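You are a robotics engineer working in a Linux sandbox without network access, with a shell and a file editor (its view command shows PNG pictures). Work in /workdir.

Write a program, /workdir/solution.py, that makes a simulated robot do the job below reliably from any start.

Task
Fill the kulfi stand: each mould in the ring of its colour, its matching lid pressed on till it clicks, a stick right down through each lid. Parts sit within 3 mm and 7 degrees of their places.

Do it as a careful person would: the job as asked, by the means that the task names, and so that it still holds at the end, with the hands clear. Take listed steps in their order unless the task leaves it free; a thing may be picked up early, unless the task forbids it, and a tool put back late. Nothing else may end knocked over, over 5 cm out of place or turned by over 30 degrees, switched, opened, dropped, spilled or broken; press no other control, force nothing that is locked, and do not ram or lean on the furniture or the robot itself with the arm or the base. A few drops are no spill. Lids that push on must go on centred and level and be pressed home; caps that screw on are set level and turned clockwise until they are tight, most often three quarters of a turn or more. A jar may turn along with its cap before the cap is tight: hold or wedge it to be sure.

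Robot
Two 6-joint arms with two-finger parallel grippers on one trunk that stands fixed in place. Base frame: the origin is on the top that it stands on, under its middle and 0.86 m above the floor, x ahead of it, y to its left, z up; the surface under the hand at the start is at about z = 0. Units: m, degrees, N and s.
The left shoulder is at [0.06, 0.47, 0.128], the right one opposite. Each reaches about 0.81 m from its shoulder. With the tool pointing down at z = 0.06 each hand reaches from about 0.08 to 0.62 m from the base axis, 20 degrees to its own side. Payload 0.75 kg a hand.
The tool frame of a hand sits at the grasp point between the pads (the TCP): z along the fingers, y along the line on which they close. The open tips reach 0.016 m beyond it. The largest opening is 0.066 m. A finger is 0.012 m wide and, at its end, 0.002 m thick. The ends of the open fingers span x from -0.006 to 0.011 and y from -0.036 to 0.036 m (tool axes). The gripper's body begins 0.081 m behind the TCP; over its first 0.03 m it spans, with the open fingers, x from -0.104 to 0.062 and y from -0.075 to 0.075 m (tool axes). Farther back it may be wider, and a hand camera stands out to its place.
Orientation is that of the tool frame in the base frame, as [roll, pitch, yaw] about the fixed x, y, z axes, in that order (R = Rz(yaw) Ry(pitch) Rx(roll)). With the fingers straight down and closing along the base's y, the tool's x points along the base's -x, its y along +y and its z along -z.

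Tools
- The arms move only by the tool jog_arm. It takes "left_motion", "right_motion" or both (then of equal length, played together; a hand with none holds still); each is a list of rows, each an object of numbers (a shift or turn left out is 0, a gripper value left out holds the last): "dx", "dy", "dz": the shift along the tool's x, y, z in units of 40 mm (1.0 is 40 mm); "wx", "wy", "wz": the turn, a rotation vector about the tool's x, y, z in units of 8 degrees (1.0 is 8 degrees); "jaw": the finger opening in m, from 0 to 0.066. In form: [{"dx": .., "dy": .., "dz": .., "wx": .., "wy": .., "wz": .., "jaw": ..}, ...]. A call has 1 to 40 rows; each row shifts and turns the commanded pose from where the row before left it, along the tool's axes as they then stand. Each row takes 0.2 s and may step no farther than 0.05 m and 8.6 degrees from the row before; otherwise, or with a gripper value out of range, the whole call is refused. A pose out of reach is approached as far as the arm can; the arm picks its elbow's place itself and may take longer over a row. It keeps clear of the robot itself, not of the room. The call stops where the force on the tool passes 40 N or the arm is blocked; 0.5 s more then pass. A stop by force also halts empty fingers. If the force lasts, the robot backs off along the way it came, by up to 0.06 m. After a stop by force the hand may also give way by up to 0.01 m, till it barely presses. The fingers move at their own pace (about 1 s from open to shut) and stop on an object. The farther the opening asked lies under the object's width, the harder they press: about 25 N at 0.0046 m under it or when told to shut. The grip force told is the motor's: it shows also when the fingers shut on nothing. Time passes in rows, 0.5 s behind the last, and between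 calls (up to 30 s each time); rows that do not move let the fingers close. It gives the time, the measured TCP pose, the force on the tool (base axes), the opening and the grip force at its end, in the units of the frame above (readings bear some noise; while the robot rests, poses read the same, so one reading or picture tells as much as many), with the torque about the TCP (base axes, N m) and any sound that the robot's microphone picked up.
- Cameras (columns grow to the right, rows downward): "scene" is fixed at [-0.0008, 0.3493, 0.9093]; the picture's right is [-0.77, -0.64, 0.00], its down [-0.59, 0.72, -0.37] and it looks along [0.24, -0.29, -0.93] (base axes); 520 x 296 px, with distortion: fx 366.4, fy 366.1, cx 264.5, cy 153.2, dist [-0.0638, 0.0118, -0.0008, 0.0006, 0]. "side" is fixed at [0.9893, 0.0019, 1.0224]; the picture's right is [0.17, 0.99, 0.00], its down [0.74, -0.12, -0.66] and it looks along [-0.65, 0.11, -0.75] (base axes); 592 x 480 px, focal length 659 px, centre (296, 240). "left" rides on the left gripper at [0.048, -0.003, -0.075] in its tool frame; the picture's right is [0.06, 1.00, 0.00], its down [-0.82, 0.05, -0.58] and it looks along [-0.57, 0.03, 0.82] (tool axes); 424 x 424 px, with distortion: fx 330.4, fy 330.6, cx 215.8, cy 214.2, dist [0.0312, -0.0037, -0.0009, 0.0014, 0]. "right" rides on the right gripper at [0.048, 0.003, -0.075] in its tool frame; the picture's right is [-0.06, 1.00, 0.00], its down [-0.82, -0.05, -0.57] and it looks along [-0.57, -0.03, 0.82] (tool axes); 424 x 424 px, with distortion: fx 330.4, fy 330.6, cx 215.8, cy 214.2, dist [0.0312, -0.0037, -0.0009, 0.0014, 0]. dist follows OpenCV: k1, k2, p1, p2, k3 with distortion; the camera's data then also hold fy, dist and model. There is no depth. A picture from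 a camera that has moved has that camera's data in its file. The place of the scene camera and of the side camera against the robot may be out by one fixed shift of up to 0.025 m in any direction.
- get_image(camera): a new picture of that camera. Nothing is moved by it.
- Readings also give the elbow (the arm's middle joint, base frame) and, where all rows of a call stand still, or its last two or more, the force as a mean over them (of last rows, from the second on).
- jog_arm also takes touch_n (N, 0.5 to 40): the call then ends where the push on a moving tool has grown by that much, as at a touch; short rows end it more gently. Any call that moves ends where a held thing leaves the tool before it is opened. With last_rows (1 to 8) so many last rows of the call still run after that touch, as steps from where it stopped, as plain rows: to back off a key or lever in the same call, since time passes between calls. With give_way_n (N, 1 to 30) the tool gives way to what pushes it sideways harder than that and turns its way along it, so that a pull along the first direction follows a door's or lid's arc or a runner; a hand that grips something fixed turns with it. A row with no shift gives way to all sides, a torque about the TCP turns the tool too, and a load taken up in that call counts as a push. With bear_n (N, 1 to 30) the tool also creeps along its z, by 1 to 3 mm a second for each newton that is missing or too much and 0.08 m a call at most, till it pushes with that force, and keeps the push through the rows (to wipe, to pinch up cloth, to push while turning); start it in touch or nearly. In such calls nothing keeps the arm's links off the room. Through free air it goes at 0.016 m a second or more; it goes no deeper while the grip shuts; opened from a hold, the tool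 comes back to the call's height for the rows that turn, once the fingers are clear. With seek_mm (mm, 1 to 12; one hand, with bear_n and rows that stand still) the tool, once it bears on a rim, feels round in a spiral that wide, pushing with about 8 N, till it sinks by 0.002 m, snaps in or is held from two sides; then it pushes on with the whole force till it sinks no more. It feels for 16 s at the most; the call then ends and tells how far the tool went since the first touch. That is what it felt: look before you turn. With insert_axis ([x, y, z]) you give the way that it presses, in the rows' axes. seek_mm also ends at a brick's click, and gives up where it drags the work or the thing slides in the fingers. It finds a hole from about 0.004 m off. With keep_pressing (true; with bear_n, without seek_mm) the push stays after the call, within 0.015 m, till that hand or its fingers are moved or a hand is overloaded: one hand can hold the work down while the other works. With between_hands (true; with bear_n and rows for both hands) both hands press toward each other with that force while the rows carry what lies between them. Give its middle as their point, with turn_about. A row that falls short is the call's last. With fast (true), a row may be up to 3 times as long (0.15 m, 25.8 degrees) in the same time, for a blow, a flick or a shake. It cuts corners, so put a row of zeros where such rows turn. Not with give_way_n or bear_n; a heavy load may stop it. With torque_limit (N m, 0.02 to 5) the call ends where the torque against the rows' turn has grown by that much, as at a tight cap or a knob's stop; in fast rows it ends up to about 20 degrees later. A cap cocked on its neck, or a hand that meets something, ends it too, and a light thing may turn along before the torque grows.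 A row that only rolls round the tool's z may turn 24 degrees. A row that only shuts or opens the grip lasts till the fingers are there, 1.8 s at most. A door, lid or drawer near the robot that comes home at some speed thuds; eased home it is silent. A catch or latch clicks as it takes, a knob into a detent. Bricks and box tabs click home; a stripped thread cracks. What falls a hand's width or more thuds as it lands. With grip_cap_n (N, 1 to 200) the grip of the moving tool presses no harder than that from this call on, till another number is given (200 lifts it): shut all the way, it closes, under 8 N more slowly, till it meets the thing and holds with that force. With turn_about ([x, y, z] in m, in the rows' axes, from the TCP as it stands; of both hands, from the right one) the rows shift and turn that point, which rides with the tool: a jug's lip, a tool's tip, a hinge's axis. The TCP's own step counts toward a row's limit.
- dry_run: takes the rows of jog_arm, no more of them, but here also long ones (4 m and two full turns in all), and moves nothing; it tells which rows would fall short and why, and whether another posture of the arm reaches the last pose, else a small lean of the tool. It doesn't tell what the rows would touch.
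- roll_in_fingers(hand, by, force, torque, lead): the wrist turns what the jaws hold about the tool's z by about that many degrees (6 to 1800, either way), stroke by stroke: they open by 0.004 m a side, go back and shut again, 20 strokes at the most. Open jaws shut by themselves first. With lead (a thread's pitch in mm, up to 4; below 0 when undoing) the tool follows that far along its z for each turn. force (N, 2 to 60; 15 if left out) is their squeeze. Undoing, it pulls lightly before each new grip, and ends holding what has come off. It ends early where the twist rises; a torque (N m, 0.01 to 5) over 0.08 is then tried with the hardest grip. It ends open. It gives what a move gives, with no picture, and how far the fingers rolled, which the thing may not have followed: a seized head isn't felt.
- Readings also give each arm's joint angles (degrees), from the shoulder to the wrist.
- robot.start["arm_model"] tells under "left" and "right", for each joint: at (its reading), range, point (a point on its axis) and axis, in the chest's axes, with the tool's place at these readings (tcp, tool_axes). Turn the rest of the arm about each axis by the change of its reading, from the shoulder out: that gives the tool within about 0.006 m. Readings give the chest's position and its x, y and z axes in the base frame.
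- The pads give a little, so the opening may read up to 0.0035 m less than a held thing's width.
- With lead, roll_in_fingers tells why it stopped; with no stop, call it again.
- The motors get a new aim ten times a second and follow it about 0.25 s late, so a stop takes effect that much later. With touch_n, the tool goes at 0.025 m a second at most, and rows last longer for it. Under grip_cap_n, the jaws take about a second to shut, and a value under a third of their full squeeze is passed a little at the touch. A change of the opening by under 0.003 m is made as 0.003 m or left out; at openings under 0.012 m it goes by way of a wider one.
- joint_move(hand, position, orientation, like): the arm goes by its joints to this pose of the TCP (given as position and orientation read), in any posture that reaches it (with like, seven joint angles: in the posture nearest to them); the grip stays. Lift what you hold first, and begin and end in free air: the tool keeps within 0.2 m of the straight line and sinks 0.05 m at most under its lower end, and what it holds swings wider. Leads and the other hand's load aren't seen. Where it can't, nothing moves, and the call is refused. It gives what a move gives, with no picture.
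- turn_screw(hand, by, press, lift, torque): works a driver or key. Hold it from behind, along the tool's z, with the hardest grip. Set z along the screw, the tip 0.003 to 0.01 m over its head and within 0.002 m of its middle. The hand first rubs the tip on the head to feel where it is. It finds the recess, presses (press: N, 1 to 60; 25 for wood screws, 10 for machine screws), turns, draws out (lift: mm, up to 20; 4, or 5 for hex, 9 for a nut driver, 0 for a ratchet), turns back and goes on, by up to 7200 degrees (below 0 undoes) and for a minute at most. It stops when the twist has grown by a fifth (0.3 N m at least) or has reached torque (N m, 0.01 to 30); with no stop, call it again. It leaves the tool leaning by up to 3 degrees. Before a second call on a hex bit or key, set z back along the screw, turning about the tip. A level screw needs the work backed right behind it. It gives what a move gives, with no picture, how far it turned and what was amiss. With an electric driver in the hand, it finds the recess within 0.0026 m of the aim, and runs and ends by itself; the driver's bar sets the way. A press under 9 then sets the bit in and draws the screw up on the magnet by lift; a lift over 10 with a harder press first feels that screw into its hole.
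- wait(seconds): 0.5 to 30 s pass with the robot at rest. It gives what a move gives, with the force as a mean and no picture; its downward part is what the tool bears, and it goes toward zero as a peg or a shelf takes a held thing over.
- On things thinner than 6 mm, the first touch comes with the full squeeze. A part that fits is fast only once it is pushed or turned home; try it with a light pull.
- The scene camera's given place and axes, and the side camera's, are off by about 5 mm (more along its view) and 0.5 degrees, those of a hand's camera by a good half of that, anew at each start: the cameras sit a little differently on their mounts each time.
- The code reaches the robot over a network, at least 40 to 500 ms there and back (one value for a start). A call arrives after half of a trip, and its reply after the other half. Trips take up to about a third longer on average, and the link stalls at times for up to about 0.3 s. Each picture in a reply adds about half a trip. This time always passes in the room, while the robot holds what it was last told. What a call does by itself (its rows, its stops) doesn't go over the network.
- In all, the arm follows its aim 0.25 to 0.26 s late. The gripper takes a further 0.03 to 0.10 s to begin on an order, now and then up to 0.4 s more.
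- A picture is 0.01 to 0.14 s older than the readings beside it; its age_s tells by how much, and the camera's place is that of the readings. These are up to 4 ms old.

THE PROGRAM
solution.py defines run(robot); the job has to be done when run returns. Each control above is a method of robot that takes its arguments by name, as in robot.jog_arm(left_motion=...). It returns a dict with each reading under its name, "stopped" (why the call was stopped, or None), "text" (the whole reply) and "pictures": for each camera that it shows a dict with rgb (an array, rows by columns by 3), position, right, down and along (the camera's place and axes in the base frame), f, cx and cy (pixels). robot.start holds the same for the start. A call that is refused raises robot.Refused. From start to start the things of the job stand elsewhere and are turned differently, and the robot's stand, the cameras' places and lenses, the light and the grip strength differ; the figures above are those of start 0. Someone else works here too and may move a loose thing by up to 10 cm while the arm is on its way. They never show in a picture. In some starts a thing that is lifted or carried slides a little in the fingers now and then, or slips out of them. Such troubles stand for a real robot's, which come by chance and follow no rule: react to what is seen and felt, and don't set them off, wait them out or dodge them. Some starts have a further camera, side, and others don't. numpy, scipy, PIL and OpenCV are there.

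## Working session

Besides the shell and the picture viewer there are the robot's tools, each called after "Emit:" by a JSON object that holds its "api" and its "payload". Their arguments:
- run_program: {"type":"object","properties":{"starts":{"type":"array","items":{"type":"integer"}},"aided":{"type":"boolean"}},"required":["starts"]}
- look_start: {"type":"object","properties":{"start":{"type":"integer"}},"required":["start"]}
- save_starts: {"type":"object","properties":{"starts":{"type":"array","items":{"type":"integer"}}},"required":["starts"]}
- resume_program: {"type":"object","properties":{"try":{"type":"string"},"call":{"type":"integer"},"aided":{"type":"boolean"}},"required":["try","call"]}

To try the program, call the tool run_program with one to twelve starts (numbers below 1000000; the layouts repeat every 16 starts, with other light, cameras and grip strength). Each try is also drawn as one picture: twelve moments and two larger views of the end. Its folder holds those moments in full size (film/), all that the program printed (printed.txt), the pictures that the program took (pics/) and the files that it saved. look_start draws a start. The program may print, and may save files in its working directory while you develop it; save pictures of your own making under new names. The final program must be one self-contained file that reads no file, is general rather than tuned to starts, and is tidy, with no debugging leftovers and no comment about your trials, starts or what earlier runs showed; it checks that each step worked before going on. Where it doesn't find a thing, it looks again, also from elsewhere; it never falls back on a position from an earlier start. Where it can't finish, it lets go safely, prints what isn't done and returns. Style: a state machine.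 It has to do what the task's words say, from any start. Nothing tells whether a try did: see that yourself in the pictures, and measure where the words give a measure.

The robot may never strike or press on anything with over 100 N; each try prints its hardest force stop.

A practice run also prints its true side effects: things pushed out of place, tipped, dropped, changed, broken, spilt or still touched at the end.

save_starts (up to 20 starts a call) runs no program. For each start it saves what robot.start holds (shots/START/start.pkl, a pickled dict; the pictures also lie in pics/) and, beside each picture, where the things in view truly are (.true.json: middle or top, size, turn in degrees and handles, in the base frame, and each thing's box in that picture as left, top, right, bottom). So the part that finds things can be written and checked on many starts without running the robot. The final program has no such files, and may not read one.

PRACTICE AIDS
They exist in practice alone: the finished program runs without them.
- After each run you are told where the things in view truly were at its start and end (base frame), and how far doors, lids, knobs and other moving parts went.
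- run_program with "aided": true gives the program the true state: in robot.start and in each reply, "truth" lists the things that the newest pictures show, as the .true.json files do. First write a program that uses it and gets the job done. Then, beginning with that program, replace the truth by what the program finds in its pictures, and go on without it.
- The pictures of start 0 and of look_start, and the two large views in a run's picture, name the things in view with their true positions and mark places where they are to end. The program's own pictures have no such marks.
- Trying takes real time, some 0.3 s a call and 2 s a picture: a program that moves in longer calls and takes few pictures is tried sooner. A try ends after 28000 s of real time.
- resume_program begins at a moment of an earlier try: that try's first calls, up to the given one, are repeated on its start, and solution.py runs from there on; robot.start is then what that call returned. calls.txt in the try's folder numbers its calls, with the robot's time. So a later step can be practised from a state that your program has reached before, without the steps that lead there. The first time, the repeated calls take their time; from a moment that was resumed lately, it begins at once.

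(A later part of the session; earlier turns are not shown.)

```bash
cd /workdir && wc -l src/*.py dev/hooks.py && cat src/a_base.py src/c_hand.py
```

```text
  235 src/a_base.py
  355 src/b_vision.py
  258 src/c_hand.py
  242 src/d_plan.py
  433 src/e_job.py
   93 dev/hooks.py
 1616 total
"""Fill the kulfi stand: moulds into their rings, lids pressed on, sticks through the lids.

One arm does the job. It first calibrates itself and its hand camera on the stand's rings; then a
state machine takes part after part: look, grip, see how it is held, put in place, look again.
Lengths are in metres; headings and leans are in degrees, joint angles in radians.
"""
from collections import Counter
from dataclasses import dataclass, replace
from enum import Enum, auto

import cv2
import numpy as np
from scipy.ndimage import map_coordinates
from scipy.optimize import least_squares
from scipy.spatial.transform import Rotation

# ---------------------------------------------------------------------------------------- parts

COLOURS = ("blue", "green", "yellow", "red")
BOARD_TOP = 0.008
RING_TOP, RING_DEPTH, RING_OUTER, RING_INNER, RING_PITCH = 0.055, 0.0054, 0.028, 0.0194, 0.068
MOULD_HEIGHT, MOULD_FOOT, MOULD_MOUTH = 0.075, 0.0152, 0.02205
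LID_RADIUS, LID_DISC, LID_HEIGHT, BOSS_RADIUS = 0.02535, 0.0113, 0.023, 0.0075
BORE_RADIUS, BORE_TOP = 0.00265, 0.0209
SHAFT_RADIUS, POINT_LENGTH, SHAFT_LENGTH, KNOB_RADIUS, STICK_LENGTH = 0.0025, 0.005, 0.079, 0.007, 0.108
STAND_SIZE = np.array([0.284, 0.068, RING_TOP])
MOULD_DEPTH, LID_DEPTH, STICK_DEPTH = 0.0375, 0.009, 0.0805     # how far each goes into or over what takes it
HOLDER_DEPTH = 0.04                                             # how deep the sticks stand in their holder

# Each shape is a list of convex pieces, each given by (radius, height) along the axis.
SHAPES = {
    "mould": [[(MOULD_FOOT, 0.0), (MOULD_MOUTH, MOULD_HEIGHT)]],
    "lid": [[(LID_RADIUS, 0.0), (LID_RADIUS, LID_DISC)], [(BOSS_RADIUS, LID_DISC), (BOSS_RADIUS, LID_HEIGHT)]],
    "stick": [[(0.0006, 0.0), (SHAFT_RADIUS, POINT_LENGTH), (SHAFT_RADIUS, SHAFT_LENGTH)],
              [(0.004, SHAFT_LENGTH), (KNOB_RADIUS, 0.083), (KNOB_RADIUS, 0.104), (0.004, STICK_LENGTH)]],
    "ring": [[(RING_OUTER, 0.0)]],
    "holder": [[(0.035, 0.0), (0.035, HOLDER_DEPTH)]],
}

# Hue, its tolerance (degrees) and the least saturation of each material.
HUES = {"red": (2, 12, 0.5), "yellow": (48, 8, 0.55), "green": (127, 22, 0.38), "blue": (219, 13, 0.38),
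        "wood": (35, 10, 0.28)}

UP = np.array([0.0, 0.0, 1.0])


# ------------------------------------------------------------------------------------- geometry

def unit(v):
    return np.asarray(v, float) / np.linalg.norm(v)


def rot_x(a):
    c, s = np.cos(a), np.sin(a)
    return np.array([[1, 0, 0], [0, c, -s], [0, s, c]])


def rot_y(a):
    c, s = np.cos(a), np.sin(a)
    return np.array([[c, 0, s], [0, 1, 0], [-s, 0, c]])


def rot_z(a):
    c, s = np.cos(a), np.sin(a)
    return np.array([[c, -s, 0], [s, c, 0], [0, 0, 1]])


def from_rotvec(w):
    return cv2.Rodrigues(np.asarray(w, float))[0]


def to_rotvec(R):
    return Rotation.from_matrix(R).as_rotvec()


def angle_between(a, b):
    return np.degrees(np.arccos(np.clip(unit(a) @ unit(b), -1, 1)))


def turn_onto(a, b):
    """The least rotation that takes direction a onto direction b."""
    normal = np.cross(a, b)
    return from_rotvec(normal / max(np.linalg.norm(normal), 1e-12) * np.radians(angle_between(a, b)))


def wrap(degrees):
    return (degrees + 180) % 360 - 180


def heading_of(v):
    return np.degrees(np.arctan2(v[1], v[0]))


def toward(heading):
    return np.array([np.cos(np.radians(heading)), np.sin(np.radians(heading)), 0.0])


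def flat_distance(a, b):
    return float(np.hypot(a[0] - b[0], a[1] - b[1]))


def aim(heading, lean=0.0):
    """Tool rotation with the fingers down, leaning toward a heading, and the jaws closing level."""
    return rot_z(np.radians(heading)) @ rot_y(-np.radians(lean)) @ np.diag([-1.0, 1.0, -1.0])


def frame_about(axis):
    """A rotation whose z is this axis and whose y is level."""
    return rot_z(np.arctan2(axis[1], axis[0])) @ rot_y(np.arctan2(np.hypot(axis[0], axis[1]), axis[2]))


def circle(radius, height, n=64):
    t = np.arange(n) * 2 * np.pi / n
    return np.column_stack([radius * np.cos(t), radius * np.sin(t), np.full(n, height)])


@dataclass
class Pose:
    p: np.ndarray
    R: np.ndarray

    def __matmul__(self, other):
        return Pose(self.p + self.R @ other.p, self.R @ other.R)

    def inverse(self):
        return Pose(-self.R.T @ self.p, self.R.T)

    def apply(self, points):
        return self.p + np.asarray(points) @ self.R.T

    def shifted(self, shift):
        return Pose(self.p + shift, self.R)

    def blend(self, other, share):
        return Pose(self.p + share * (other.p - self.p), self.R @ from_rotvec(share * to_rotvec(self.R.T @ other.R)))


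@dataclass(eq=False)
class Part:
    """A round thing: the middle of its foot, the direction of its axis, and how much of it is sunk from sight."""
    kind: str
    colour: str
    foot: np.ndarray
    axis: np.ndarray
    sunk: float = 0.0

    @property
    def name(self):
        return self.kind if self.colour == "wood" else f"{self.colour} {self.kind}"

    @property
    def height(self):
        return SHAPES[self.kind][-1][-1][1]

    @property
    def middle(self):
        return self.at(self.height / 2)

    @property
    def tilt(self):
        return angle_between(self.axis, UP)

    def at(self, height):
        return self.foot + height * self.axis

    def carried(self, pose):
        return replace(self, foot=pose.apply(self.foot), axis=pose.R @ self.axis)

    def shifted(self, shift):
        return replace(self, foot=self.foot + shift)

    def turned(self, pivot, R):
        return self.carried(Pose(pivot - R @ pivot, R))

    def pieces(self, n=64):
        """Points on the rims of each convex piece, as far as it is not sunk."""
        body, pieces = Pose(self.foot, frame_about(self.axis)), []
        for piece in SHAPES[self.kind]:
            radii, heights = np.transpose(piece)
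            if heights[-1] >= self.sunk:
                rims = [circle(np.interp(h, heights, radii), h, n) for h in np.maximum(heights, self.sunk)]
                pieces.append(body.apply(np.vstack(rims)))
        return pieces

    @property
    def bottom(self):
        return np.vstack(self.pieces(16))[:, 2].min()


# ----------------------------------------------------------------------------------- kinematics

UPPER_ARM, FOREARM, TOOL_LENGTH = np.array([0.06, 0.0, 0.3]), 0.3, 0.2
FLANGE = np.array([[0.0, 0.0, 1.0], [0.0, 1.0, 0.0], [-1.0, 0.0, 0.0]])
JOINT_LOW = np.radians([-172, -101, 28, -170, -102, -170])
JOINT_HIGH = np.radians([172, 68, 175, 170, 123, 170])


class Chain:
    """One arm's six joints. The right arm is the mirror image of the left."""

    def __init__(self, side):
        self.sign = 1 if side == "left" else -1
        self.shoulder = np.array([0.06, 0.47 * self.sign, 0.128])

    def forward(self, q):
        upper = rot_z(-self.sign * q[0]) @ rot_y(q[1])
        fore = upper @ rot_y(q[2] - np.pi / 2)
        hand = fore @ rot_x(-self.sign * q[3]) @ rot_y(q[4]) @ rot_x(-self.sign * q[5])
        return Pose(self.shoulder + upper @ UPPER_ARM + FOREARM * fore[:, 0] + TOOL_LENGTH * hand[:, 0], hand @ FLANGE)

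    def inverse(self, pose, near=None):
        """Joint angles for a pose, nearest to `near` or else with the forearm least rolled; None if out of reach."""
        wrist = pose.p - TOOL_LENGTH * pose.R[:, 2] - self.shoulder
        span, upper = np.linalg.norm(wrist), np.linalg.norm(UPPER_ARM)
        if not 0.02 < span < upper + FOREARM:
            return None
        crook = np.arctan2(UPPER_ARM[0], UPPER_ARM[2])
        swing = np.arctan2(wrist[1], wrist[0])
        lift = (np.pi / 2 - crook - np.arcsin(wrist[2] / span)
                - np.arccos((upper ** 2 + span ** 2 - FOREARM ** 2) / (2 * upper * span)))
        elbow = np.pi + crook - np.arccos((upper ** 2 + FOREARM ** 2 - span ** 2) / (2 * upper * FOREARM))
        M = (rot_z(swing) @ rot_y(lift + elbow - np.pi / 2)).T @ pose.R @ FLANGE.T
        postures = [np.array([-self.sign * swing, lift, elbow, -self.sign * np.arctan2(s * M[1, 0], -s * M[2, 0]),
                              s * np.arccos(np.clip(M[0, 0], -1, 1)),
                              -self.sign * np.arctan2(s * M[0, 1], s * M[0, 2])]) for s in (1, -1)]
        return min(postures, key=lambda q: abs(q[3]) if near is None else np.abs(q - near)[3:].sum())

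    @staticmethod
    def allows(q):
        return q is not None and bool(np.all(q > JOINT_LOW) and np.all(q < JOINT_HIGH))

    def elbow(self, q):
        return self.shoulder + rot_z(-self.sign * q[0]) @ rot_y(q[1]) @ UPPER_ARM


# ----------------------------------------------------------------------------------------- hand

OPEN = 0.066
GRIP_POINT, TIP_Z = np.array([0.003, 0.0, 0.005]), 0.0155      # the pads' middle and the fingertips, in the tool frame
PLAY = np.radians([0.13, 0.6, 0.42, 0.1, 0.17, 0.12])  # how far friction holds each joint behind its aim
SAG = np.radians([0.0, 0.72, 0.45, 0.0, 0.0, 0.0])     # how far the arm's weight pulls it off its aim
STIFFNESS = np.array([100, 250, 260, 40, 100, 40])     # of the joints, in N m per radian


class Setback(Exception):
    """A step did not work out."""


def finger_pieces(gap):
    """Each finger as the corners of a convex body, in the tool frame."""
    corners = [(x, y, TIP_Z) for x in (-0.003, 0.0095) for y in (0.0, 0.003)]
    corners += [(x, y, -0.055) for x in (-0.016, 0.030) for y in (0.0, 0.016)]
    return [(np.array(corners) + [0, gap / 2, 0]) * [1, side, 1] for side in (1, -1)]


class Hand:
    """One arm with its gripper and camera. Poses are true ones, corrected by the calibration."""

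    def __init__(self, robot, side):
        self.robot, self.side, self.chain = robot, side, Chain(side)
        self.errors = np.zeros(13)    # joint zeros (6), camera shift (3) and turn (3), height
        self.clicks = 0
        self.take(robot.start)
        self.way = np.zeros(6)        # the direction in which each joint last moved
        self.aimed = self.led(self.joints)
        self.mount = self.chain.forward(self.joints).inverse() @ camera_pose(robot.start["pictures"][side])

    def take(self, reply):
        read = Pose(np.array(reply[f"{self.side}_position"], float),
                    Rotation.from_euler("xyz", reply[f"{self.side}_orientation"], degrees=True).as_matrix())
        told = np.radians(np.delete(reply[f"{self.side}_joint angles"], 2))
        exact = self.chain.inverse(read, told)
        self.joints = exact if exact is not None and np.abs(exact - told).max() < 0.02 else told
        self.gap = reply[f"{self.side}_finger_gap"]
        self.force = np.array(reply[f"{self.side}_ft_force"], float)
        self.clicks += any(sound in str(reply.get("heard")) for sound in ("snap", "click"))
        self.stopped = reply.get("stopped")

    def pose_at(self, joints):
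        return self.chain.forward(joints + self.errors[:6]).shifted(self.errors[12] * UP)

    def camera_at(self, joints):
        return self.pose_at(joints) @ Pose(self.errors[6:9], from_rotvec(self.errors[9:12])) @ self.mount

    def joints_for(self, pose, near=None):
        joints = self.chain.inverse(pose.shifted(-self.errors[12] * UP), near)
        return None if joints is None else joints - self.errors[:6]

    def raised(self, joints, height):
        """This posture lifted: straight up where the arm reaches that, else about the shoulder."""
        pose = self.pose_at(joints)
        lifted = self.joints_for(pose.shifted(height * UP), joints)
        if Chain.allows(lifted) and np.abs(lifted - joints).max() < 0.9:
            return lifted
        return joints - [0, height / max(flat_distance(pose.p, self.chain.shoulder), 0.3), 0, 0, 0, 0]

    @property
    def pose(self):
        return self.pose_at(self.joints)

    def sees(self, held):
        """Does the camera show the foot of a part that is held like this, clear of the rest of it?"""
        foot, top = self.mount.inverse().apply([held.foot, held.at(held.height)])
        apart = angle_between(foot, top) > {"mould": 13, "lid": 0, "stick": 13}[held.kind]
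        return apart and np.abs(foot[:2]).max() < 0.58 * foot[2]

    def look(self):
        """A view from the hand's camera, with the fingers blanked out."""
        picture = self.robot.get_image(camera=self.side)["pictures"][self.side]
        joints = self.chain.inverse(camera_pose(picture) @ self.mount.inverse(), self.joints)
        if joints is not None and np.abs(joints - self.joints).max() < 0.03:
            self.joints = joints
        view = View(picture, self.camera_at(self.joints))
        view.joints = self.joints
        view.hidden = view.silhouette([self.pose.apply(piece) for piece in finger_pieces(self.gap)], 7)
        return view

    def fit_held(self, view, held, clutter):
        """Find how a part lies in the fingers now. It may have slid, and it may have swung about the pads."""
        pads, best, best_merit = self.pose @ Pose(GRIP_POINT, np.eye(3)), None, 0.6
        for swings in ((0, -4, 4), (-8, 8, -13, 13, -19, 19), (*range(26, 95, 8), *range(-26, -95, -8))):
            for swing in swings:
                guess = held.turned(GRIP_POINT, rot_y(np.radians(swing))).carried(self.pose)
                fit = fit_part([view], guess, (0.0015, 0.0008, 0.002), (1.5, 3, 1.5), (16, 10, 6, 3, 2), clutter, pads)
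                merit = fit.quality * min(fit.seen / 0.3, 1) - 0.001 * abs(swing)
                if merit > best_merit:
                    best, best_merit = fit.part.carried(self.pose.inverse()), merit
            if best_merit > 0.92:
                break
        return best

    def rows(self, path, jaw=None):
        """The rows of a call that lead the commanded pose through these joint angles."""
        rows, last = [], self.chain.forward(self.aimed)
        for joints in path:
            start, end = last, self.chain.forward(joints)
            whole = start.inverse() @ end
            count = int(max(np.linalg.norm(whole.p) / 0.048, np.linalg.norm(to_rotvec(whole.R)) / 0.145)) + 1
            for k in range(1, count + 1):
                pose = start.blend(end, k / count)
                step, last = last.inverse() @ pose, pose
                values = np.append(step.p / 0.04, np.degrees(to_rotvec(step.R)) / 8)
                rows.append(dict(zip(("dx", "dy", "dz", "wx", "wy", "wz"), values.tolist())))
        if jaw is not None:
            rows[0]["jaw"] = float(np.clip(jaw, 0, OPEN))
        return rows

    def follow(self, path, jaw=None, **options):
        """Command these joint angles one after the other."""
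        rows = self.rows(path, jaw)
        for first in range(0, len(rows), 40):
            self.take(self.robot.jog_arm(**{f"{self.side}_motion": rows[first:first + 40]}, **options))
            if self.stopped:
                self.aimed = self.joints
                raise Setback(self.stopped)
        self.aimed = path[-1]

    def line_path(self, target, step):
        """Joint angles along a straight line, eased at its ends."""
        origin, path = self.pose, [self.joints]
        turn = np.degrees(np.linalg.norm(to_rotvec(origin.R.T @ target.R)))
        for share in ease(int(1.4 * max(np.linalg.norm(target.p - origin.p) / step, turn / 6)) + 1):
            path.append(self.joints_for(origin.blend(target, share), path[-1]))
            if path[-1] is None:
                raise Setback("out of reach")
        return path[1:]

    def reaches(self, target):
        """Does the robot's own check allow a short, straight move to this pose?"""
        reply = self.robot.dry_run(**{f"{self.side}_motion": self.rows(self.line_path(target, 0.03))})
        return f"{self.side} hand would fall short" not in reply

    def led(self, joints):
        """The aim that brings the arm to this posture in spite of its friction and weight."""
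        reach = flat_distance(backed_off(self.chain.forward(joints), TOOL_LENGTH).p, self.chain.shoulder)
        return joints + (self.way * PLAY - SAG) * [1, reach / 0.35, 1, 1, 1, 1]

    def glide(self, path, jaw=None, **options):
        """Follow a path through free air. The command is never told, so it is learnt from where the arm ends."""
        aims, before = [], self.joints
        for joints in path:
            moves = np.abs(joints - before) > 0.001
            self.way, before = np.where(moves, np.sign(joints - before), self.way), np.where(moves, joints, before)
            aims.append(self.led(joints))
        self.follow(aims, jaw, **options)
        if np.linalg.norm(self.pose.p - self.pose_at(path[-1]).p) > 0.02:
            self.aimed = self.joints
            raise Setback("the arm fell short")
        self.aimed = self.aimed + 0.35 * (self.joints - path[-1])

    def line(self, target, step=0.03, jaw=None, **options):
        self.glide(self.line_path(target, step), jaw, **options)

    def rise(self, height):
        """Go up, straight as far as the arm reaches that."""
        if Chain.allows(self.joints_for(self.pose.shifted(height * UP), self.joints)):
            self.line(self.pose.shifted(height * UP), 0.012)
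        else:
            self.glide(joint_path([self.joints, self.raised(self.joints, height)], 3))

    def settle(self, target, point, tolerance):
        """Come down to a pose; anew, as long as the joints' friction leaves this point of the tool beside its place."""
        for attempt in range(4):
            if attempt:
                self.line(target.shifted(0.006 * UP), 0.01)
            self.line(target, 0.006, touch_n=10)
            if flat_distance(self.pose.apply(point), target.apply(point)) < tolerance:
                return

    def lower(self, target, force):
        """Go to a pose, unless the tool meets this force on the way. Gives by how much it stayed above."""
        try:
            self.line(target, 0.005, touch_n=force)
        except Setback:
            if not self.stopped or "left the tool" in self.stopped:
                raise
        return self.pose.p[2] - target.p[2]

    def push(self, rest, force):
        """From the joint angles at which the tool touches, push straight down with about this force."""
        height = self.chain.forward(rest).p[2]
        levers = np.array([self.chain.forward(rest + 1e-4 * e).p[2] - height for e in np.eye(6)]) / 1e-4
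        self.follow([rest - force * levers / STIFFNESS] * 2)

    def jaws(self, gap, force=None):
        self.follow([self.aimed], gap, **({} if force is None else {"grip_cap_n": force}))

    def let_go(self, gap):
        """Take the load off the tool, so that it stays where it is, and open the fingers."""
        self.way = np.zeros(6)
        self.follow([self.led(self.joints)])
        self.jaws(gap)


def ease(count):
    return (1 - np.cos(np.pi * np.arange(1, count + 1) / count)) / 2


def joint_path(stops, step=6.5):
    """Joint angles along a line through these postures, eased at its ends and at most `step` degrees apart."""
    legs = np.degrees(np.abs(np.diff(stops, axis=0)) * [1.6, 1.8, 1.4, 1, 1, 1]).max(1)
    run = np.append(0, np.cumsum(legs + 1e-6))
    marks = run[-1] * ease(int(np.pi / 2 * run[-1] / step) + 2)
    return list(np.column_stack([np.interp(marks, run, angles) for angles in np.transpose(stops)]))


class Calibration:
    """Finds the arm's joint zeros, its camera's seat and the stand's place from views of the rings."""

    SPREAD = np.array([0.012, 0.012, 0.012, 0.035, 0.035, 0.035] + [0.003] * 3 + [0.006] * 3
                      + [0.003, 0.05, 0.05, 0.2])

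    def __init__(self, hand, stand):
        self.hand, self.stand, self.views = hand, stand, []
        self.first = np.append(stand.centre[:2], np.radians(stand.heading))
        self.x = np.zeros(16)

    def adopt(self, x):
        self.hand.errors = x[:13] * self.SPREAD[:13]
        x0, y0, heading = self.first + x[13:] * self.SPREAD[13:]
        self.stand.centre, self.stand.heading = np.array([x0, y0, RING_TOP]), np.degrees(heading)
        for view, _ in self.views:
            view.camera = self.hand.camera_at(view.joints)

    def misses(self, x):
        self.adopt(x)
        return np.concatenate([((view.project(self.stand.pose.apply(m[:, :3])) - m[:, 3:5]) * m[:, 5:]).sum(1)
                               for view, m in self.views])

    def solve(self, scale):
        self.x = least_squares(lambda x: np.append(self.misses(x) * 0.5, x), self.x, loss="soft_l1", f_scale=scale).x
        self.adopt(self.x)

    def add(self, view):
        """Take one more view into account. Gives whether it showed enough of the rings."""
        found = {colour: find_ring(view, colour, self.stand.ring(colour).foot, 0.03) for colour in COLOURS}
        centres = [np.concatenate([self.stand.local(colour), view.project(place), normal])
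                   for colour, place in found.items() if place is not None for normal in np.eye(2)]
        if len(centres) < 4:
            return False
        self.views.append((view, np.array(centres * 10)))
        self.solve(3.0)
        for reach in (6, 3):
            self.views[-1] = (view, np.vstack([ring_marks(view, self.stand, colour, reach) for colour in COLOURS]))
            self.solve(0.5)
        return True

    @property
    def error(self):
        """The usual distance, in pixels, between the rings' edges and where they should lie."""
        return float(np.median(np.abs(self.misses(self.x))))
```

```bash
cd /workdir && cat src/e_job.py
```

```text
# ------------------------------------------------------------------------------------------ job

KINDS = ("mould", "lid", "stick")
DEPTH = {"mould": MOULD_DEPTH, "lid": LID_DEPTH, "stick": STICK_DEPTH}
SEAT_LEVEL = {"mould": RING_TOP - MOULD_DEPTH, "lid": 0.0835, "stick": 0.026}
MOST_TRIES, MOST_FUMBLES = 7, 4     # how often a step is taken up, and how often it may fail with one grip

# Where the camera looks, from the stand's middle (away from the robot, and to the worker's side),
# then which way it looks and how far off the vertical.
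TOUR = [(0.0, 0.0, 0, 20), (0.0, 0.09, 60, 8), (-0.14, 0.18, -30, 5), (-0.14, 0.18, -50, 30), (0.08, 0.18, -90, 5),
        (0.0, -0.09, -150, 5), (-0.16, -0.05, -90, 20), (0.0, -0.09, -90, 22), (0.02, -0.09, -55, 22)]


class State(Enum):
    PREPARE = auto()
    SURVEY = auto()
    CHOOSE = auto()
    APPROACH = auto()
    GRIP = auto()
    CARRY = auto()
    ENTER = auto()
    SET_DOWN = auto()
    CHECK = auto()
    PRESS = auto()
    RECOVER = auto()
    FINISH = auto()
    END = auto()


class Job:
    """The state machine. A step is a kind of part and the colour of the ring that it goes to."""

    def __init__(self, robot):
        self.robot = robot
        self.hand = self.stand = self.area = self.calibration = None
        self.loose, self.holders, self.failed_grips = [], [], []
        self.seated, self.clicked, self.tries = {}, set(), Counter()
        self.step = self.part = self.grip = self.spot = self.release = None
        self.gripped = self.held = None     # the part in the tool's frame: as it was taken, and as it was last seen
        self.clear = 0.0                    # how high the tool has to be before the part in it may move sideways
        self.fumbles = self.surveys = 0
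        self.surveyed = False

    def run(self):
        handlers = {State.PREPARE: self.prepare, State.SURVEY: self.survey, State.CHOOSE: self.choose,
                    State.APPROACH: self.approach, State.GRIP: self.take, State.CARRY: self.carry,
                    State.ENTER: self.enter, State.SET_DOWN: self.set_down, State.CHECK: self.check,
                    State.PRESS: self.press, State.RECOVER: self.recover, State.FINISH: self.finish}
        state, setbacks = State.PREPARE, 0
        while state is not State.END:
            try:
                state = handlers[state]()
            except (Setback, self.robot.Refused) as reason:
                print(f"{state.name.lower()}: {reason}")
                setbacks += 1
                hopeless = self.area is None or setbacks > (40 if self.held is None else 50)
                state = State.END if state is State.FINISH else State.FINISH if hopeless else State.RECOVER
        missing = [f"the {kind} at the {colour} ring" for kind in KINDS for colour in COLOURS
                   if not self.done((kind, colour))]
        print("Not done: " + ", ".join(missing) if missing else "The stand is filled.")

    # ------------------------------------------------------------------------ what is known

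    def done(self, step):
        return step in self.seated and (step[0] != "lid" or step in self.clicked)

    def below(self, step):
        """The ring and the parts that a step's part goes onto."""
        kind, colour = step
        return [self.stand.ring(colour)] + [self.seated.get((other, colour)) for other in KINDS[:KINDS.index(kind)]]

    def seat(self, step):
        """The step's part as it is to end."""
        kind, colour = step
        foot = self.stand.ring(colour).foot * [1, 1, 0] + SEAT_LEVEL[kind] * UP
        return Part(kind, "wood" if kind == "stick" else colour, foot, UP, 0.0 if kind == "lid" else DEPTH[kind])

    def misfit(self, part, step):
        """How far a part's top is beside its place, and how far above it."""
        top = part.at(part.height) - self.seat(step).at(part.height)
        return np.hypot(top[0], top[1]), top[2]

    def in_place(self, part, step):
        beside, above = self.misfit(part, step)
        if part.kind == "lid" and step not in self.clicked:
            return beside < 0.006 and above < 0.0042 and part.tilt < 6.5
        return beside < (0.004 if part.kind == "stick" else 0.003) and above < 0.0028 and part.tilt < 4

    def askew(self, part, step):
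        """Is a part in or on its seat, so that it only has to be set straight and pushed home?"""
        beside, above = self.misfit(part, step)
        return step in self.clicked or beside < 0.02 and above < {"mould": 0.003, "lid": -1, "stick": 0.05}[part.kind]

    def note(self, part, step):
        """Take note of what has been found at a seat: the step's part, well or badly placed, or nothing."""
        self.seated.pop(step, None)
        if part is None:
            self.clicked.discard(step)
        elif self.in_place(part, step):
            self.seated[step] = part
        else:
            self.loose.append(part)
        return step in self.seated

    def things(self):
        return self.loose + list(self.seated.values()) + self.holders

    def alike(self, part):
        """The other known things that share a part's colour."""
        rings = [self.stand.ring(colour) for colour in COLOURS]
        return [other for other in rings + self.things() if other.colour == part.colour and other is not part]

    def planner(self, spare=()):
        return Planner(self.hand, self.area, [part for part in self.things() if part not in spare], self.failed_grips)

    def travel(self, pose, jaw=None):
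        self.hand.glide(self.planner().route(pose, self.hand.gap if jaw is None else jaw, self.held), jaw)

    def look_at(self, point, distance, heading, slant):
        pose = self.planner().viewpoint(point, distance, heading, slant, self.held)
        if pose is None:
            raise Setback("no place to look from")
        self.travel(pose, OPEN if self.held is None else None)
        return self.hand.look()

    def examine(self, views, step):
        """The step's part, if the views show it in or on its seat; the mould may lean in its ring."""
        seat, (ring, *under) = self.seat(step), self.below(step)
        search = Search(views, seat.colour, [ring] + under[1:], self.area)
        leans = [np.zeros(3)] + [np.radians(lean) * toward(way) for lean in (6, 12) for way in range(0, 360, 45)]
        rises = [0.001] if seat.kind == "lid" else np.arange(0, DEPTH[seat.kind], 0.006)
        guesses = [seat.turned(ring.foot, from_rotvec(lean)) for lean in leans]
        guesses += [replace(seat.shifted(rise * UP), sunk=max(seat.sunk - rise, 0.0)) for rise in rises]
        guess = max(guesses, key=lambda part: search.score(part) - 0.006 * part.tilt)
        shift = (0.002, 0.002, 0.002) if seat.kind == "lid" else (0.001, 0.001, 0.003)
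        fit = fit_part(views, guess, shift, 3, (12, 8, 5, 3, 2), [part for part in (ring, *under) if part.colour == seat.colour],
                       Pose(ring.foot, np.eye(3)))
        return fit.part if fit.quality > 0.5 and search.score(fit.part) > 0.3 else None

    # ------------------------------------------------------------------------------- states

    def prepare(self):
        """Find the stand, choose the arm that is nearer to it, and send the other one out of the way."""
        hands = [Hand(self.robot, side) for side in ("left", "right")]
        self.stand = first_stand(self.robot, hands)
        self.hand, idle = sorted(hands, key=lambda hand: flat_distance(hand.chain.shoulder, self.stand.centre))
        park(idle)
        self.area, self.calibration = Area(self.stand), Calibration(self.hand, self.stand)
        return State.SURVEY

    def survey(self):
        """Look over the whole work area, and find out anew what is seated and where the rest lies."""
        views, side = [], self.hand.chain.sign
        swing = (0, 25, -25)[self.surveys % 3]
        self.surveys += 1
        for across, along, heading, slant in TOUR:
            point = self.area.pose.apply([across, along * side, 0.04])
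            views.append(self.look_at(point, 0.32, (heading + swing) * side, slant))
            if not self.tries:
                self.calibration.add(views[-1])
        self.area = Area(self.stand)
        self.loose = []
        for colour in COLOURS:
            self.review(views, colour)
        for colour in (*COLOURS, "wood"):
            known = [part for part in self.loose + list(self.seated.values()) if part.colour == colour]
            wanted = [kind for kind in KINDS for ring in COLOURS
                      if colour == ("wood" if kind == "stick" else ring)]
            for part in known:
                wanted.remove(part.kind)
            search = Search(views, colour, known + [self.stand.ring(colour)] if colour in COLOURS else known, self.area)
            while wanted and (part := search.find(set(wanted))):
                wanted.remove(part.kind)
                self.loose.append(part)
        for part in self.loose:
            self.area.take_in(part)
        self.holders = self.holders or [replace(part, kind="holder", sunk=0.0) for part in self.loose
                                        if part.kind == "stick" and part.tilt < 10]
        self.surveyed = True
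        return State.CHOOSE

    def review(self, views, colour):
        """Settle what the views show at one ring, from the bottom up."""
        steps, sound = [(kind, colour) for kind in KINDS], True
        for step, above in zip(steps, steps[1:] + [None]):
            if sound and step in self.seated and (above in self.seated or above in self.clicked or self.tries[above]):
                part = self.seated[step]
                seen, filled, _ = np.transpose([view.overlap(part, view.labels(part.colour)) for view in views])
                if seen @ filled >= 0.5 * seen.sum() and self.examine(views, above) is not None:
                    continue
            sound = self.note(self.examine(views, step) if sound and self.tries[step] else None, step)

    def choose(self):
        """Take up the next step: all moulds first, upright ones before lying ones, then lids, then sticks."""
        for kind in KINDS:
            steps = [(kind, colour) for colour in COLOURS if not self.done((kind, colour))
                     and self.tries[kind, colour] < MOST_TRIES
                     and all(self.done((other, colour)) for other in KINDS[:KINDS.index(kind)])]
            pairs = [(step, part) for step in steps
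                     for part in ([self.seated[step]] if step in self.seated else self.loose)
                     if part.kind == kind and part.colour in ("wood", step[1])
                     and not any(self.askew(part, (kind, other)) for other in COLOURS if kind == "stick" and other != step[1])]
            if pairs:
                self.step, self.part = min(pairs, key=self.urgency)
                self.tries[self.step] += 1
                self.surveyed = False
                return State.PRESS if self.step in self.seated else State.APPROACH
            if steps:
                self.tries.update(steps * 2)
                return State.SURVEY
        return State.FINISH if self.surveyed else State.SURVEY

    def urgency(self, pair):
        (step, part), shoulder = pair, self.hand.chain.shoulder
        return (not self.askew(part, step), self.tries[step] // 2, part.tilt > 45,
                flat_distance(self.seat(step).foot, shoulder), -flat_distance(part.foot, shoulder))

    def approach(self):
        """Plan a grip, go to it, and see that the part is still there."""
        part, seat = self.part, self.seat(self.step)
        planner = self.planner([part, *self.below(self.step)])
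        self.grip, self.spot = planner.errand(part, seat, DEPTH[part.kind] + HOVER)
        self.failed_grips.append(self.grip)
        self.travel(backed_off(self.grip), OPEN)
        if not self.hand.reaches(self.grip):
            return State.CHOOSE
        view = self.hand.look()
        if not self.still_there(view, part):
            return State.SURVEY
        clutter = [other for other in self.alike(part) if other.kind != "holder"]
        fit = fit_part([view], part, (0.002, 0.002, 0.0007), 1.5, (12, 8, 5, 3, 2), clutter)
        if fit.quality > 0.6:
            self.loose[self.loose.index(part)] = self.part = fit.part
            self.grip = pose_for(part.carried(self.grip.inverse()), fit.part, self.grip.R)
        return State.GRIP

    def still_there(self, view, part):
        seen, filled, _ = view.overlap(part, view.labels(part.colour))
        return seen < 0.15 or filled > (0.5 if part.kind == "stick" else 0.7)

    def take(self):
        """Close in on the part and grip it."""
        hand, part, handling = self.hand, self.part, HANDLING[self.part.kind]
        hand.line(backed_off(self.grip, 0.028), 0.015)
        if not self.still_there(hand.look(), part):
            raise Setback(f"the {part.name} is no longer there")
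        hand.line(backed_off(self.grip, 0.02), 0.008, handling.opening)
        if hand.lower(self.grip, 9) > 0.003:
            raise Setback(f"something is in the way of the {part.name}")
        hand.jaws(0.0, handling.force)
        if not handling.hold[0] < hand.gap < handling.hold[1]:
            raise Setback(f"the {part.name} is not between the fingers")
        held = part.carried(hand.pose.inverse())
        self.gripped = self.held = replace(held, foot=held.foot * [1, 0, 1], axis=unit(held.axis * [1, 0, 1]), sunk=0.0)
        self.clear, self.fumbles = hand.pose.p[2] + max(handling.lift, part.sunk + 0.015), 0
        self.loose.remove(part)
        self.failed_grips.pop()
        if self.askew(part, self.step):
            self.spot, self.release = None, pose_for(self.held, self.seat(self.step), hand.pose.R)
            return State.SET_DOWN
        return State.CARRY

    def holds(self):
        return self.held is not None and HANDLING[self.held.kind].hold[0] < self.hand.gap < HANDLING[self.held.kind].hold[1]

    def measure_held(self, view, sunk=0.0):
        """Find anew how the part lies in the fingers. Gives how far that has turned it from what was known."""
        if not self.holds():
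            raise Setback(f"the {self.held.name} has left the fingers")
        known = self.held
        for prior in (self.gripped, known):
            if (held := self.hand.fit_held(view, replace(prior, sunk=sunk), self.alike(known))) is not None:
                self.held = replace(held, sunk=0.0)
                return angle_between(known.axis, held.axis)
        raise Setback(f"the {known.name} cannot be made out in the fingers")

    def goal(self):
        """Where the held part is to be set down, straight under the mouth that takes it, and how deep it goes in."""
        if self.spot:
            return self.spot.shifted(0.0015 * UP), 0.0
        seat, base = self.seat(self.step), self.below(self.step)[-1]
        return seat.shifted((base.at(base.height) - seat.foot) * [1, 1, 0]), DEPTH[seat.kind]

    def carry(self):
        """Bring the part over its goal, or over a free spot if it is held amiss, and see how it is held there."""
        hand = self.hand
        if hand.pose.p[2] < self.clear - 0.003:
            hand.rise(self.clear - hand.pose.p[2])
        self.clear = 0.0
        goal, depth = self.goal()
        planner = self.planner(() if self.spot else self.below(self.step))
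        cost, self.release = planner.release(self.held, goal, depth + HOVER)
        if cost == np.inf or self.fumbles >= MOST_FUMBLES and not self.spot:
            self.spot = self.planner().refuge(self.held)
            return State.CARRY
        self.travel(self.release.shifted((depth + HOVER) * UP))
        view = hand.look()
        try:
            if self.measure_held(view) > 6 and self.fumbles < 2 * MOST_FUMBLES:
                self.fumbles += 1
                return State.CARRY
        except Setback:
            if not self.spot or not self.holds():
                raise
        if goal.kind == "stick" and not self.spot:
            view.hidden |= view.cover([self.held.carried(hand.pose)], 3)
            ring, mould, lid = self.below(self.step)
            fit = fit_part([view], lid, (0.0015, 0.0015, 0.0004), 1.5, (8, 5, 3, 2), [ring, mould])
            if fit.quality > 0.7:
                self.seated["lid", lid.colour] = fit.part
        self.release = pose_for(self.held, self.goal()[0], self.release.R)
        return State.SET_DOWN if self.spot else State.ENTER

    def enter(self):
        """Centre the part over the mouth that takes it, and ease it in."""
        hand, (goal, depth) = self.hand, self.goal()
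        hand.line(self.release.shifted((depth + 0.01) * UP), 0.008)
        if self.measure_held(hand.look()) > 4:
            raise Setback(f"the {goal.name} has turned in the fingers")
        self.release = pose_for(self.held, goal, self.release.R)
        self.clear = self.release.p[2] + depth + 0.012
        hand.settle(self.release.shifted((depth + 0.003) * UP), self.held.foot, 0.0008 if goal.kind == "lid" else 0.0013)
        if goal.kind != "lid":
            if hand.lower(self.release.shifted((depth - 0.018) * UP), 9 + 2 * self.fumbles) > 0.004:
                raise Setback(f"the {goal.name} does not go in")
            if self.measure_held(hand.look(), 0.018) > 6:
                raise Setback(f"the {goal.name} has been pushed aside")
        return State.SET_DOWN

    def set_down(self):
        """Let the part down all the way while feeling for resistance, let go and draw back."""
        hand, kind, clicks = self.hand, self.held.kind, self.hand.clicks
        if self.spot:
            tips = self.release.apply(finger_points(HANDLING[kind].opening))[:, 2].min()
            hand.lower(self.release.shifted(max(BOARD_TOP + 0.002 - tips, 0.0) * UP), 8)
        elif hand.lower(self.release.shifted(-0.001 * (kind == "stick") * UP), 16 if kind == "stick" else 9) > 0.005:
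            raise Setback(f"the {self.held.name} does not go down")
        if kind == "lid" and hand.clicks > clicks:
            self.clicked.add(self.step)
        hand.let_go(HANDLING[kind].opening)
        placed, self.held = self.held.carried(hand.pose), None
        hand.line(backed_off(hand.pose, 0.04), 0.015)
        if self.spot:
            self.loose.append(placed)
            return State.SURVEY
        self.seated[self.step] = self.seat(self.step)
        return State.CHECK

    def check(self):
        """Look at the part that has just been set down or pressed."""
        seat = self.seat(self.step)
        view = self.look_at(seat.at(seat.height - 0.01), 0.18, heading_of(-self.hand.pose.R[:, 0]), 38)
        part = self.examine([view], self.step)
        if part is None or not self.in_place(part, self.step):
            return State.SURVEY
        self.seated[self.step] = part
        return State.CHOOSE

    def press(self):
        """Press a lid with a fingertip on each side of its boss, harder and harder till it clicks."""
        hand, lid, clicks = self.hand, self.seated[self.step], self.hand.clicks
        level = self.seat(self.step).shifted((lid.middle - self.seat(self.step).foot) * [1, 1, 0] + 0.001 * UP)
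        poses = self.planner([lid, *self.below(self.step)]).grips(level, 0)
        if not poses:
            raise Setback(f"the {lid.name} cannot be reached")
        pose = poses[0][1]
        self.travel(pose.shifted(0.03 * UP), 0.028)
        hand.settle(pose.shifted(0.004 * UP), GRIP_POINT, 0.0012)
        hand.line(pose.shifted(-0.002 * UP), 0.004)
        rest = hand.aimed
        for force in range(6, 39, 4):
            hand.push(rest, force)
            if hand.clicks > clicks or hand.force[2] > 33:
                break
        # A lid that stays silent under two full presses, and lies level and low, was home already.
        if hand.clicks > clicks or self.tries["press", self.step]:
            self.clicked.add(self.step)
        self.tries["press", self.step] += 1
        self.failed_grips.append(pose)
        hand.follow([rest])
        hand.rise(0.04)
        return State.CHECK

    def recover(self):
        """After a setback: go on with a part that is still held, else let go, draw back and look anew."""
        hand = self.hand
        self.fumbles += 1
        if self.holds() and self.fumbles < 3 * MOST_FUMBLES and self.step not in self.clicked:
            return State.CARRY
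        self.held = None
        hand.let_go(min(hand.gap + 0.025, OPEN))
        hand.rise(0.04)
        return State.SURVEY

    def finish(self):
        if self.area is not None:
            self.travel(self.planner().viewpoint(self.stand.centre, 0.32, 0, 30))
        return State.END


def park(hand):
    """Lift a hand and take it to its own side, high over everything."""
    target = Pose(np.array([0.3, 0.46 * hand.chain.sign, 0.3]), aim(0))
    lifted = hand.raised(hand.joints, max(0.27 - hand.pose.p[2], 0.0))
    hand.glide(joint_path([hand.joints, lifted, hand.joints_for(target)]))


def first_stand(robot, hands):
    """Look for the stand: from the fixed cameras, again with the arms out of the way, then from the hands."""
    def views():
        fixed = [name for name in ("scene", "side") if name in robot.start["pictures"]]
        for name in fixed:
            yield View(robot.start["pictures"][name], camera_pose(robot.start["pictures"][name]))
        for hand in hands:
            park(hand)
        for name in fixed:
            picture = robot.get_image(camera=name)["pictures"][name]
            yield View(picture, camera_pose(picture))
        for hand in hands:
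            for y, heading in ((0.4, -30), (0.3, -60), (0.15, -30), (0.1, -90)):
                pose = Pose(np.array([0.25, y * hand.chain.sign, 0.28]), aim(heading * hand.chain.sign, -10))
                hand.glide(joint_path([hand.joints, hand.joints_for(pose)]))
                yield hand.look()
            park(hand)

    for view in views():
        if (stand := find_stand(view)) is not None:
            return stand
    raise Setback("the stand was not found")


def run(robot):
    Job(robot).run()
```

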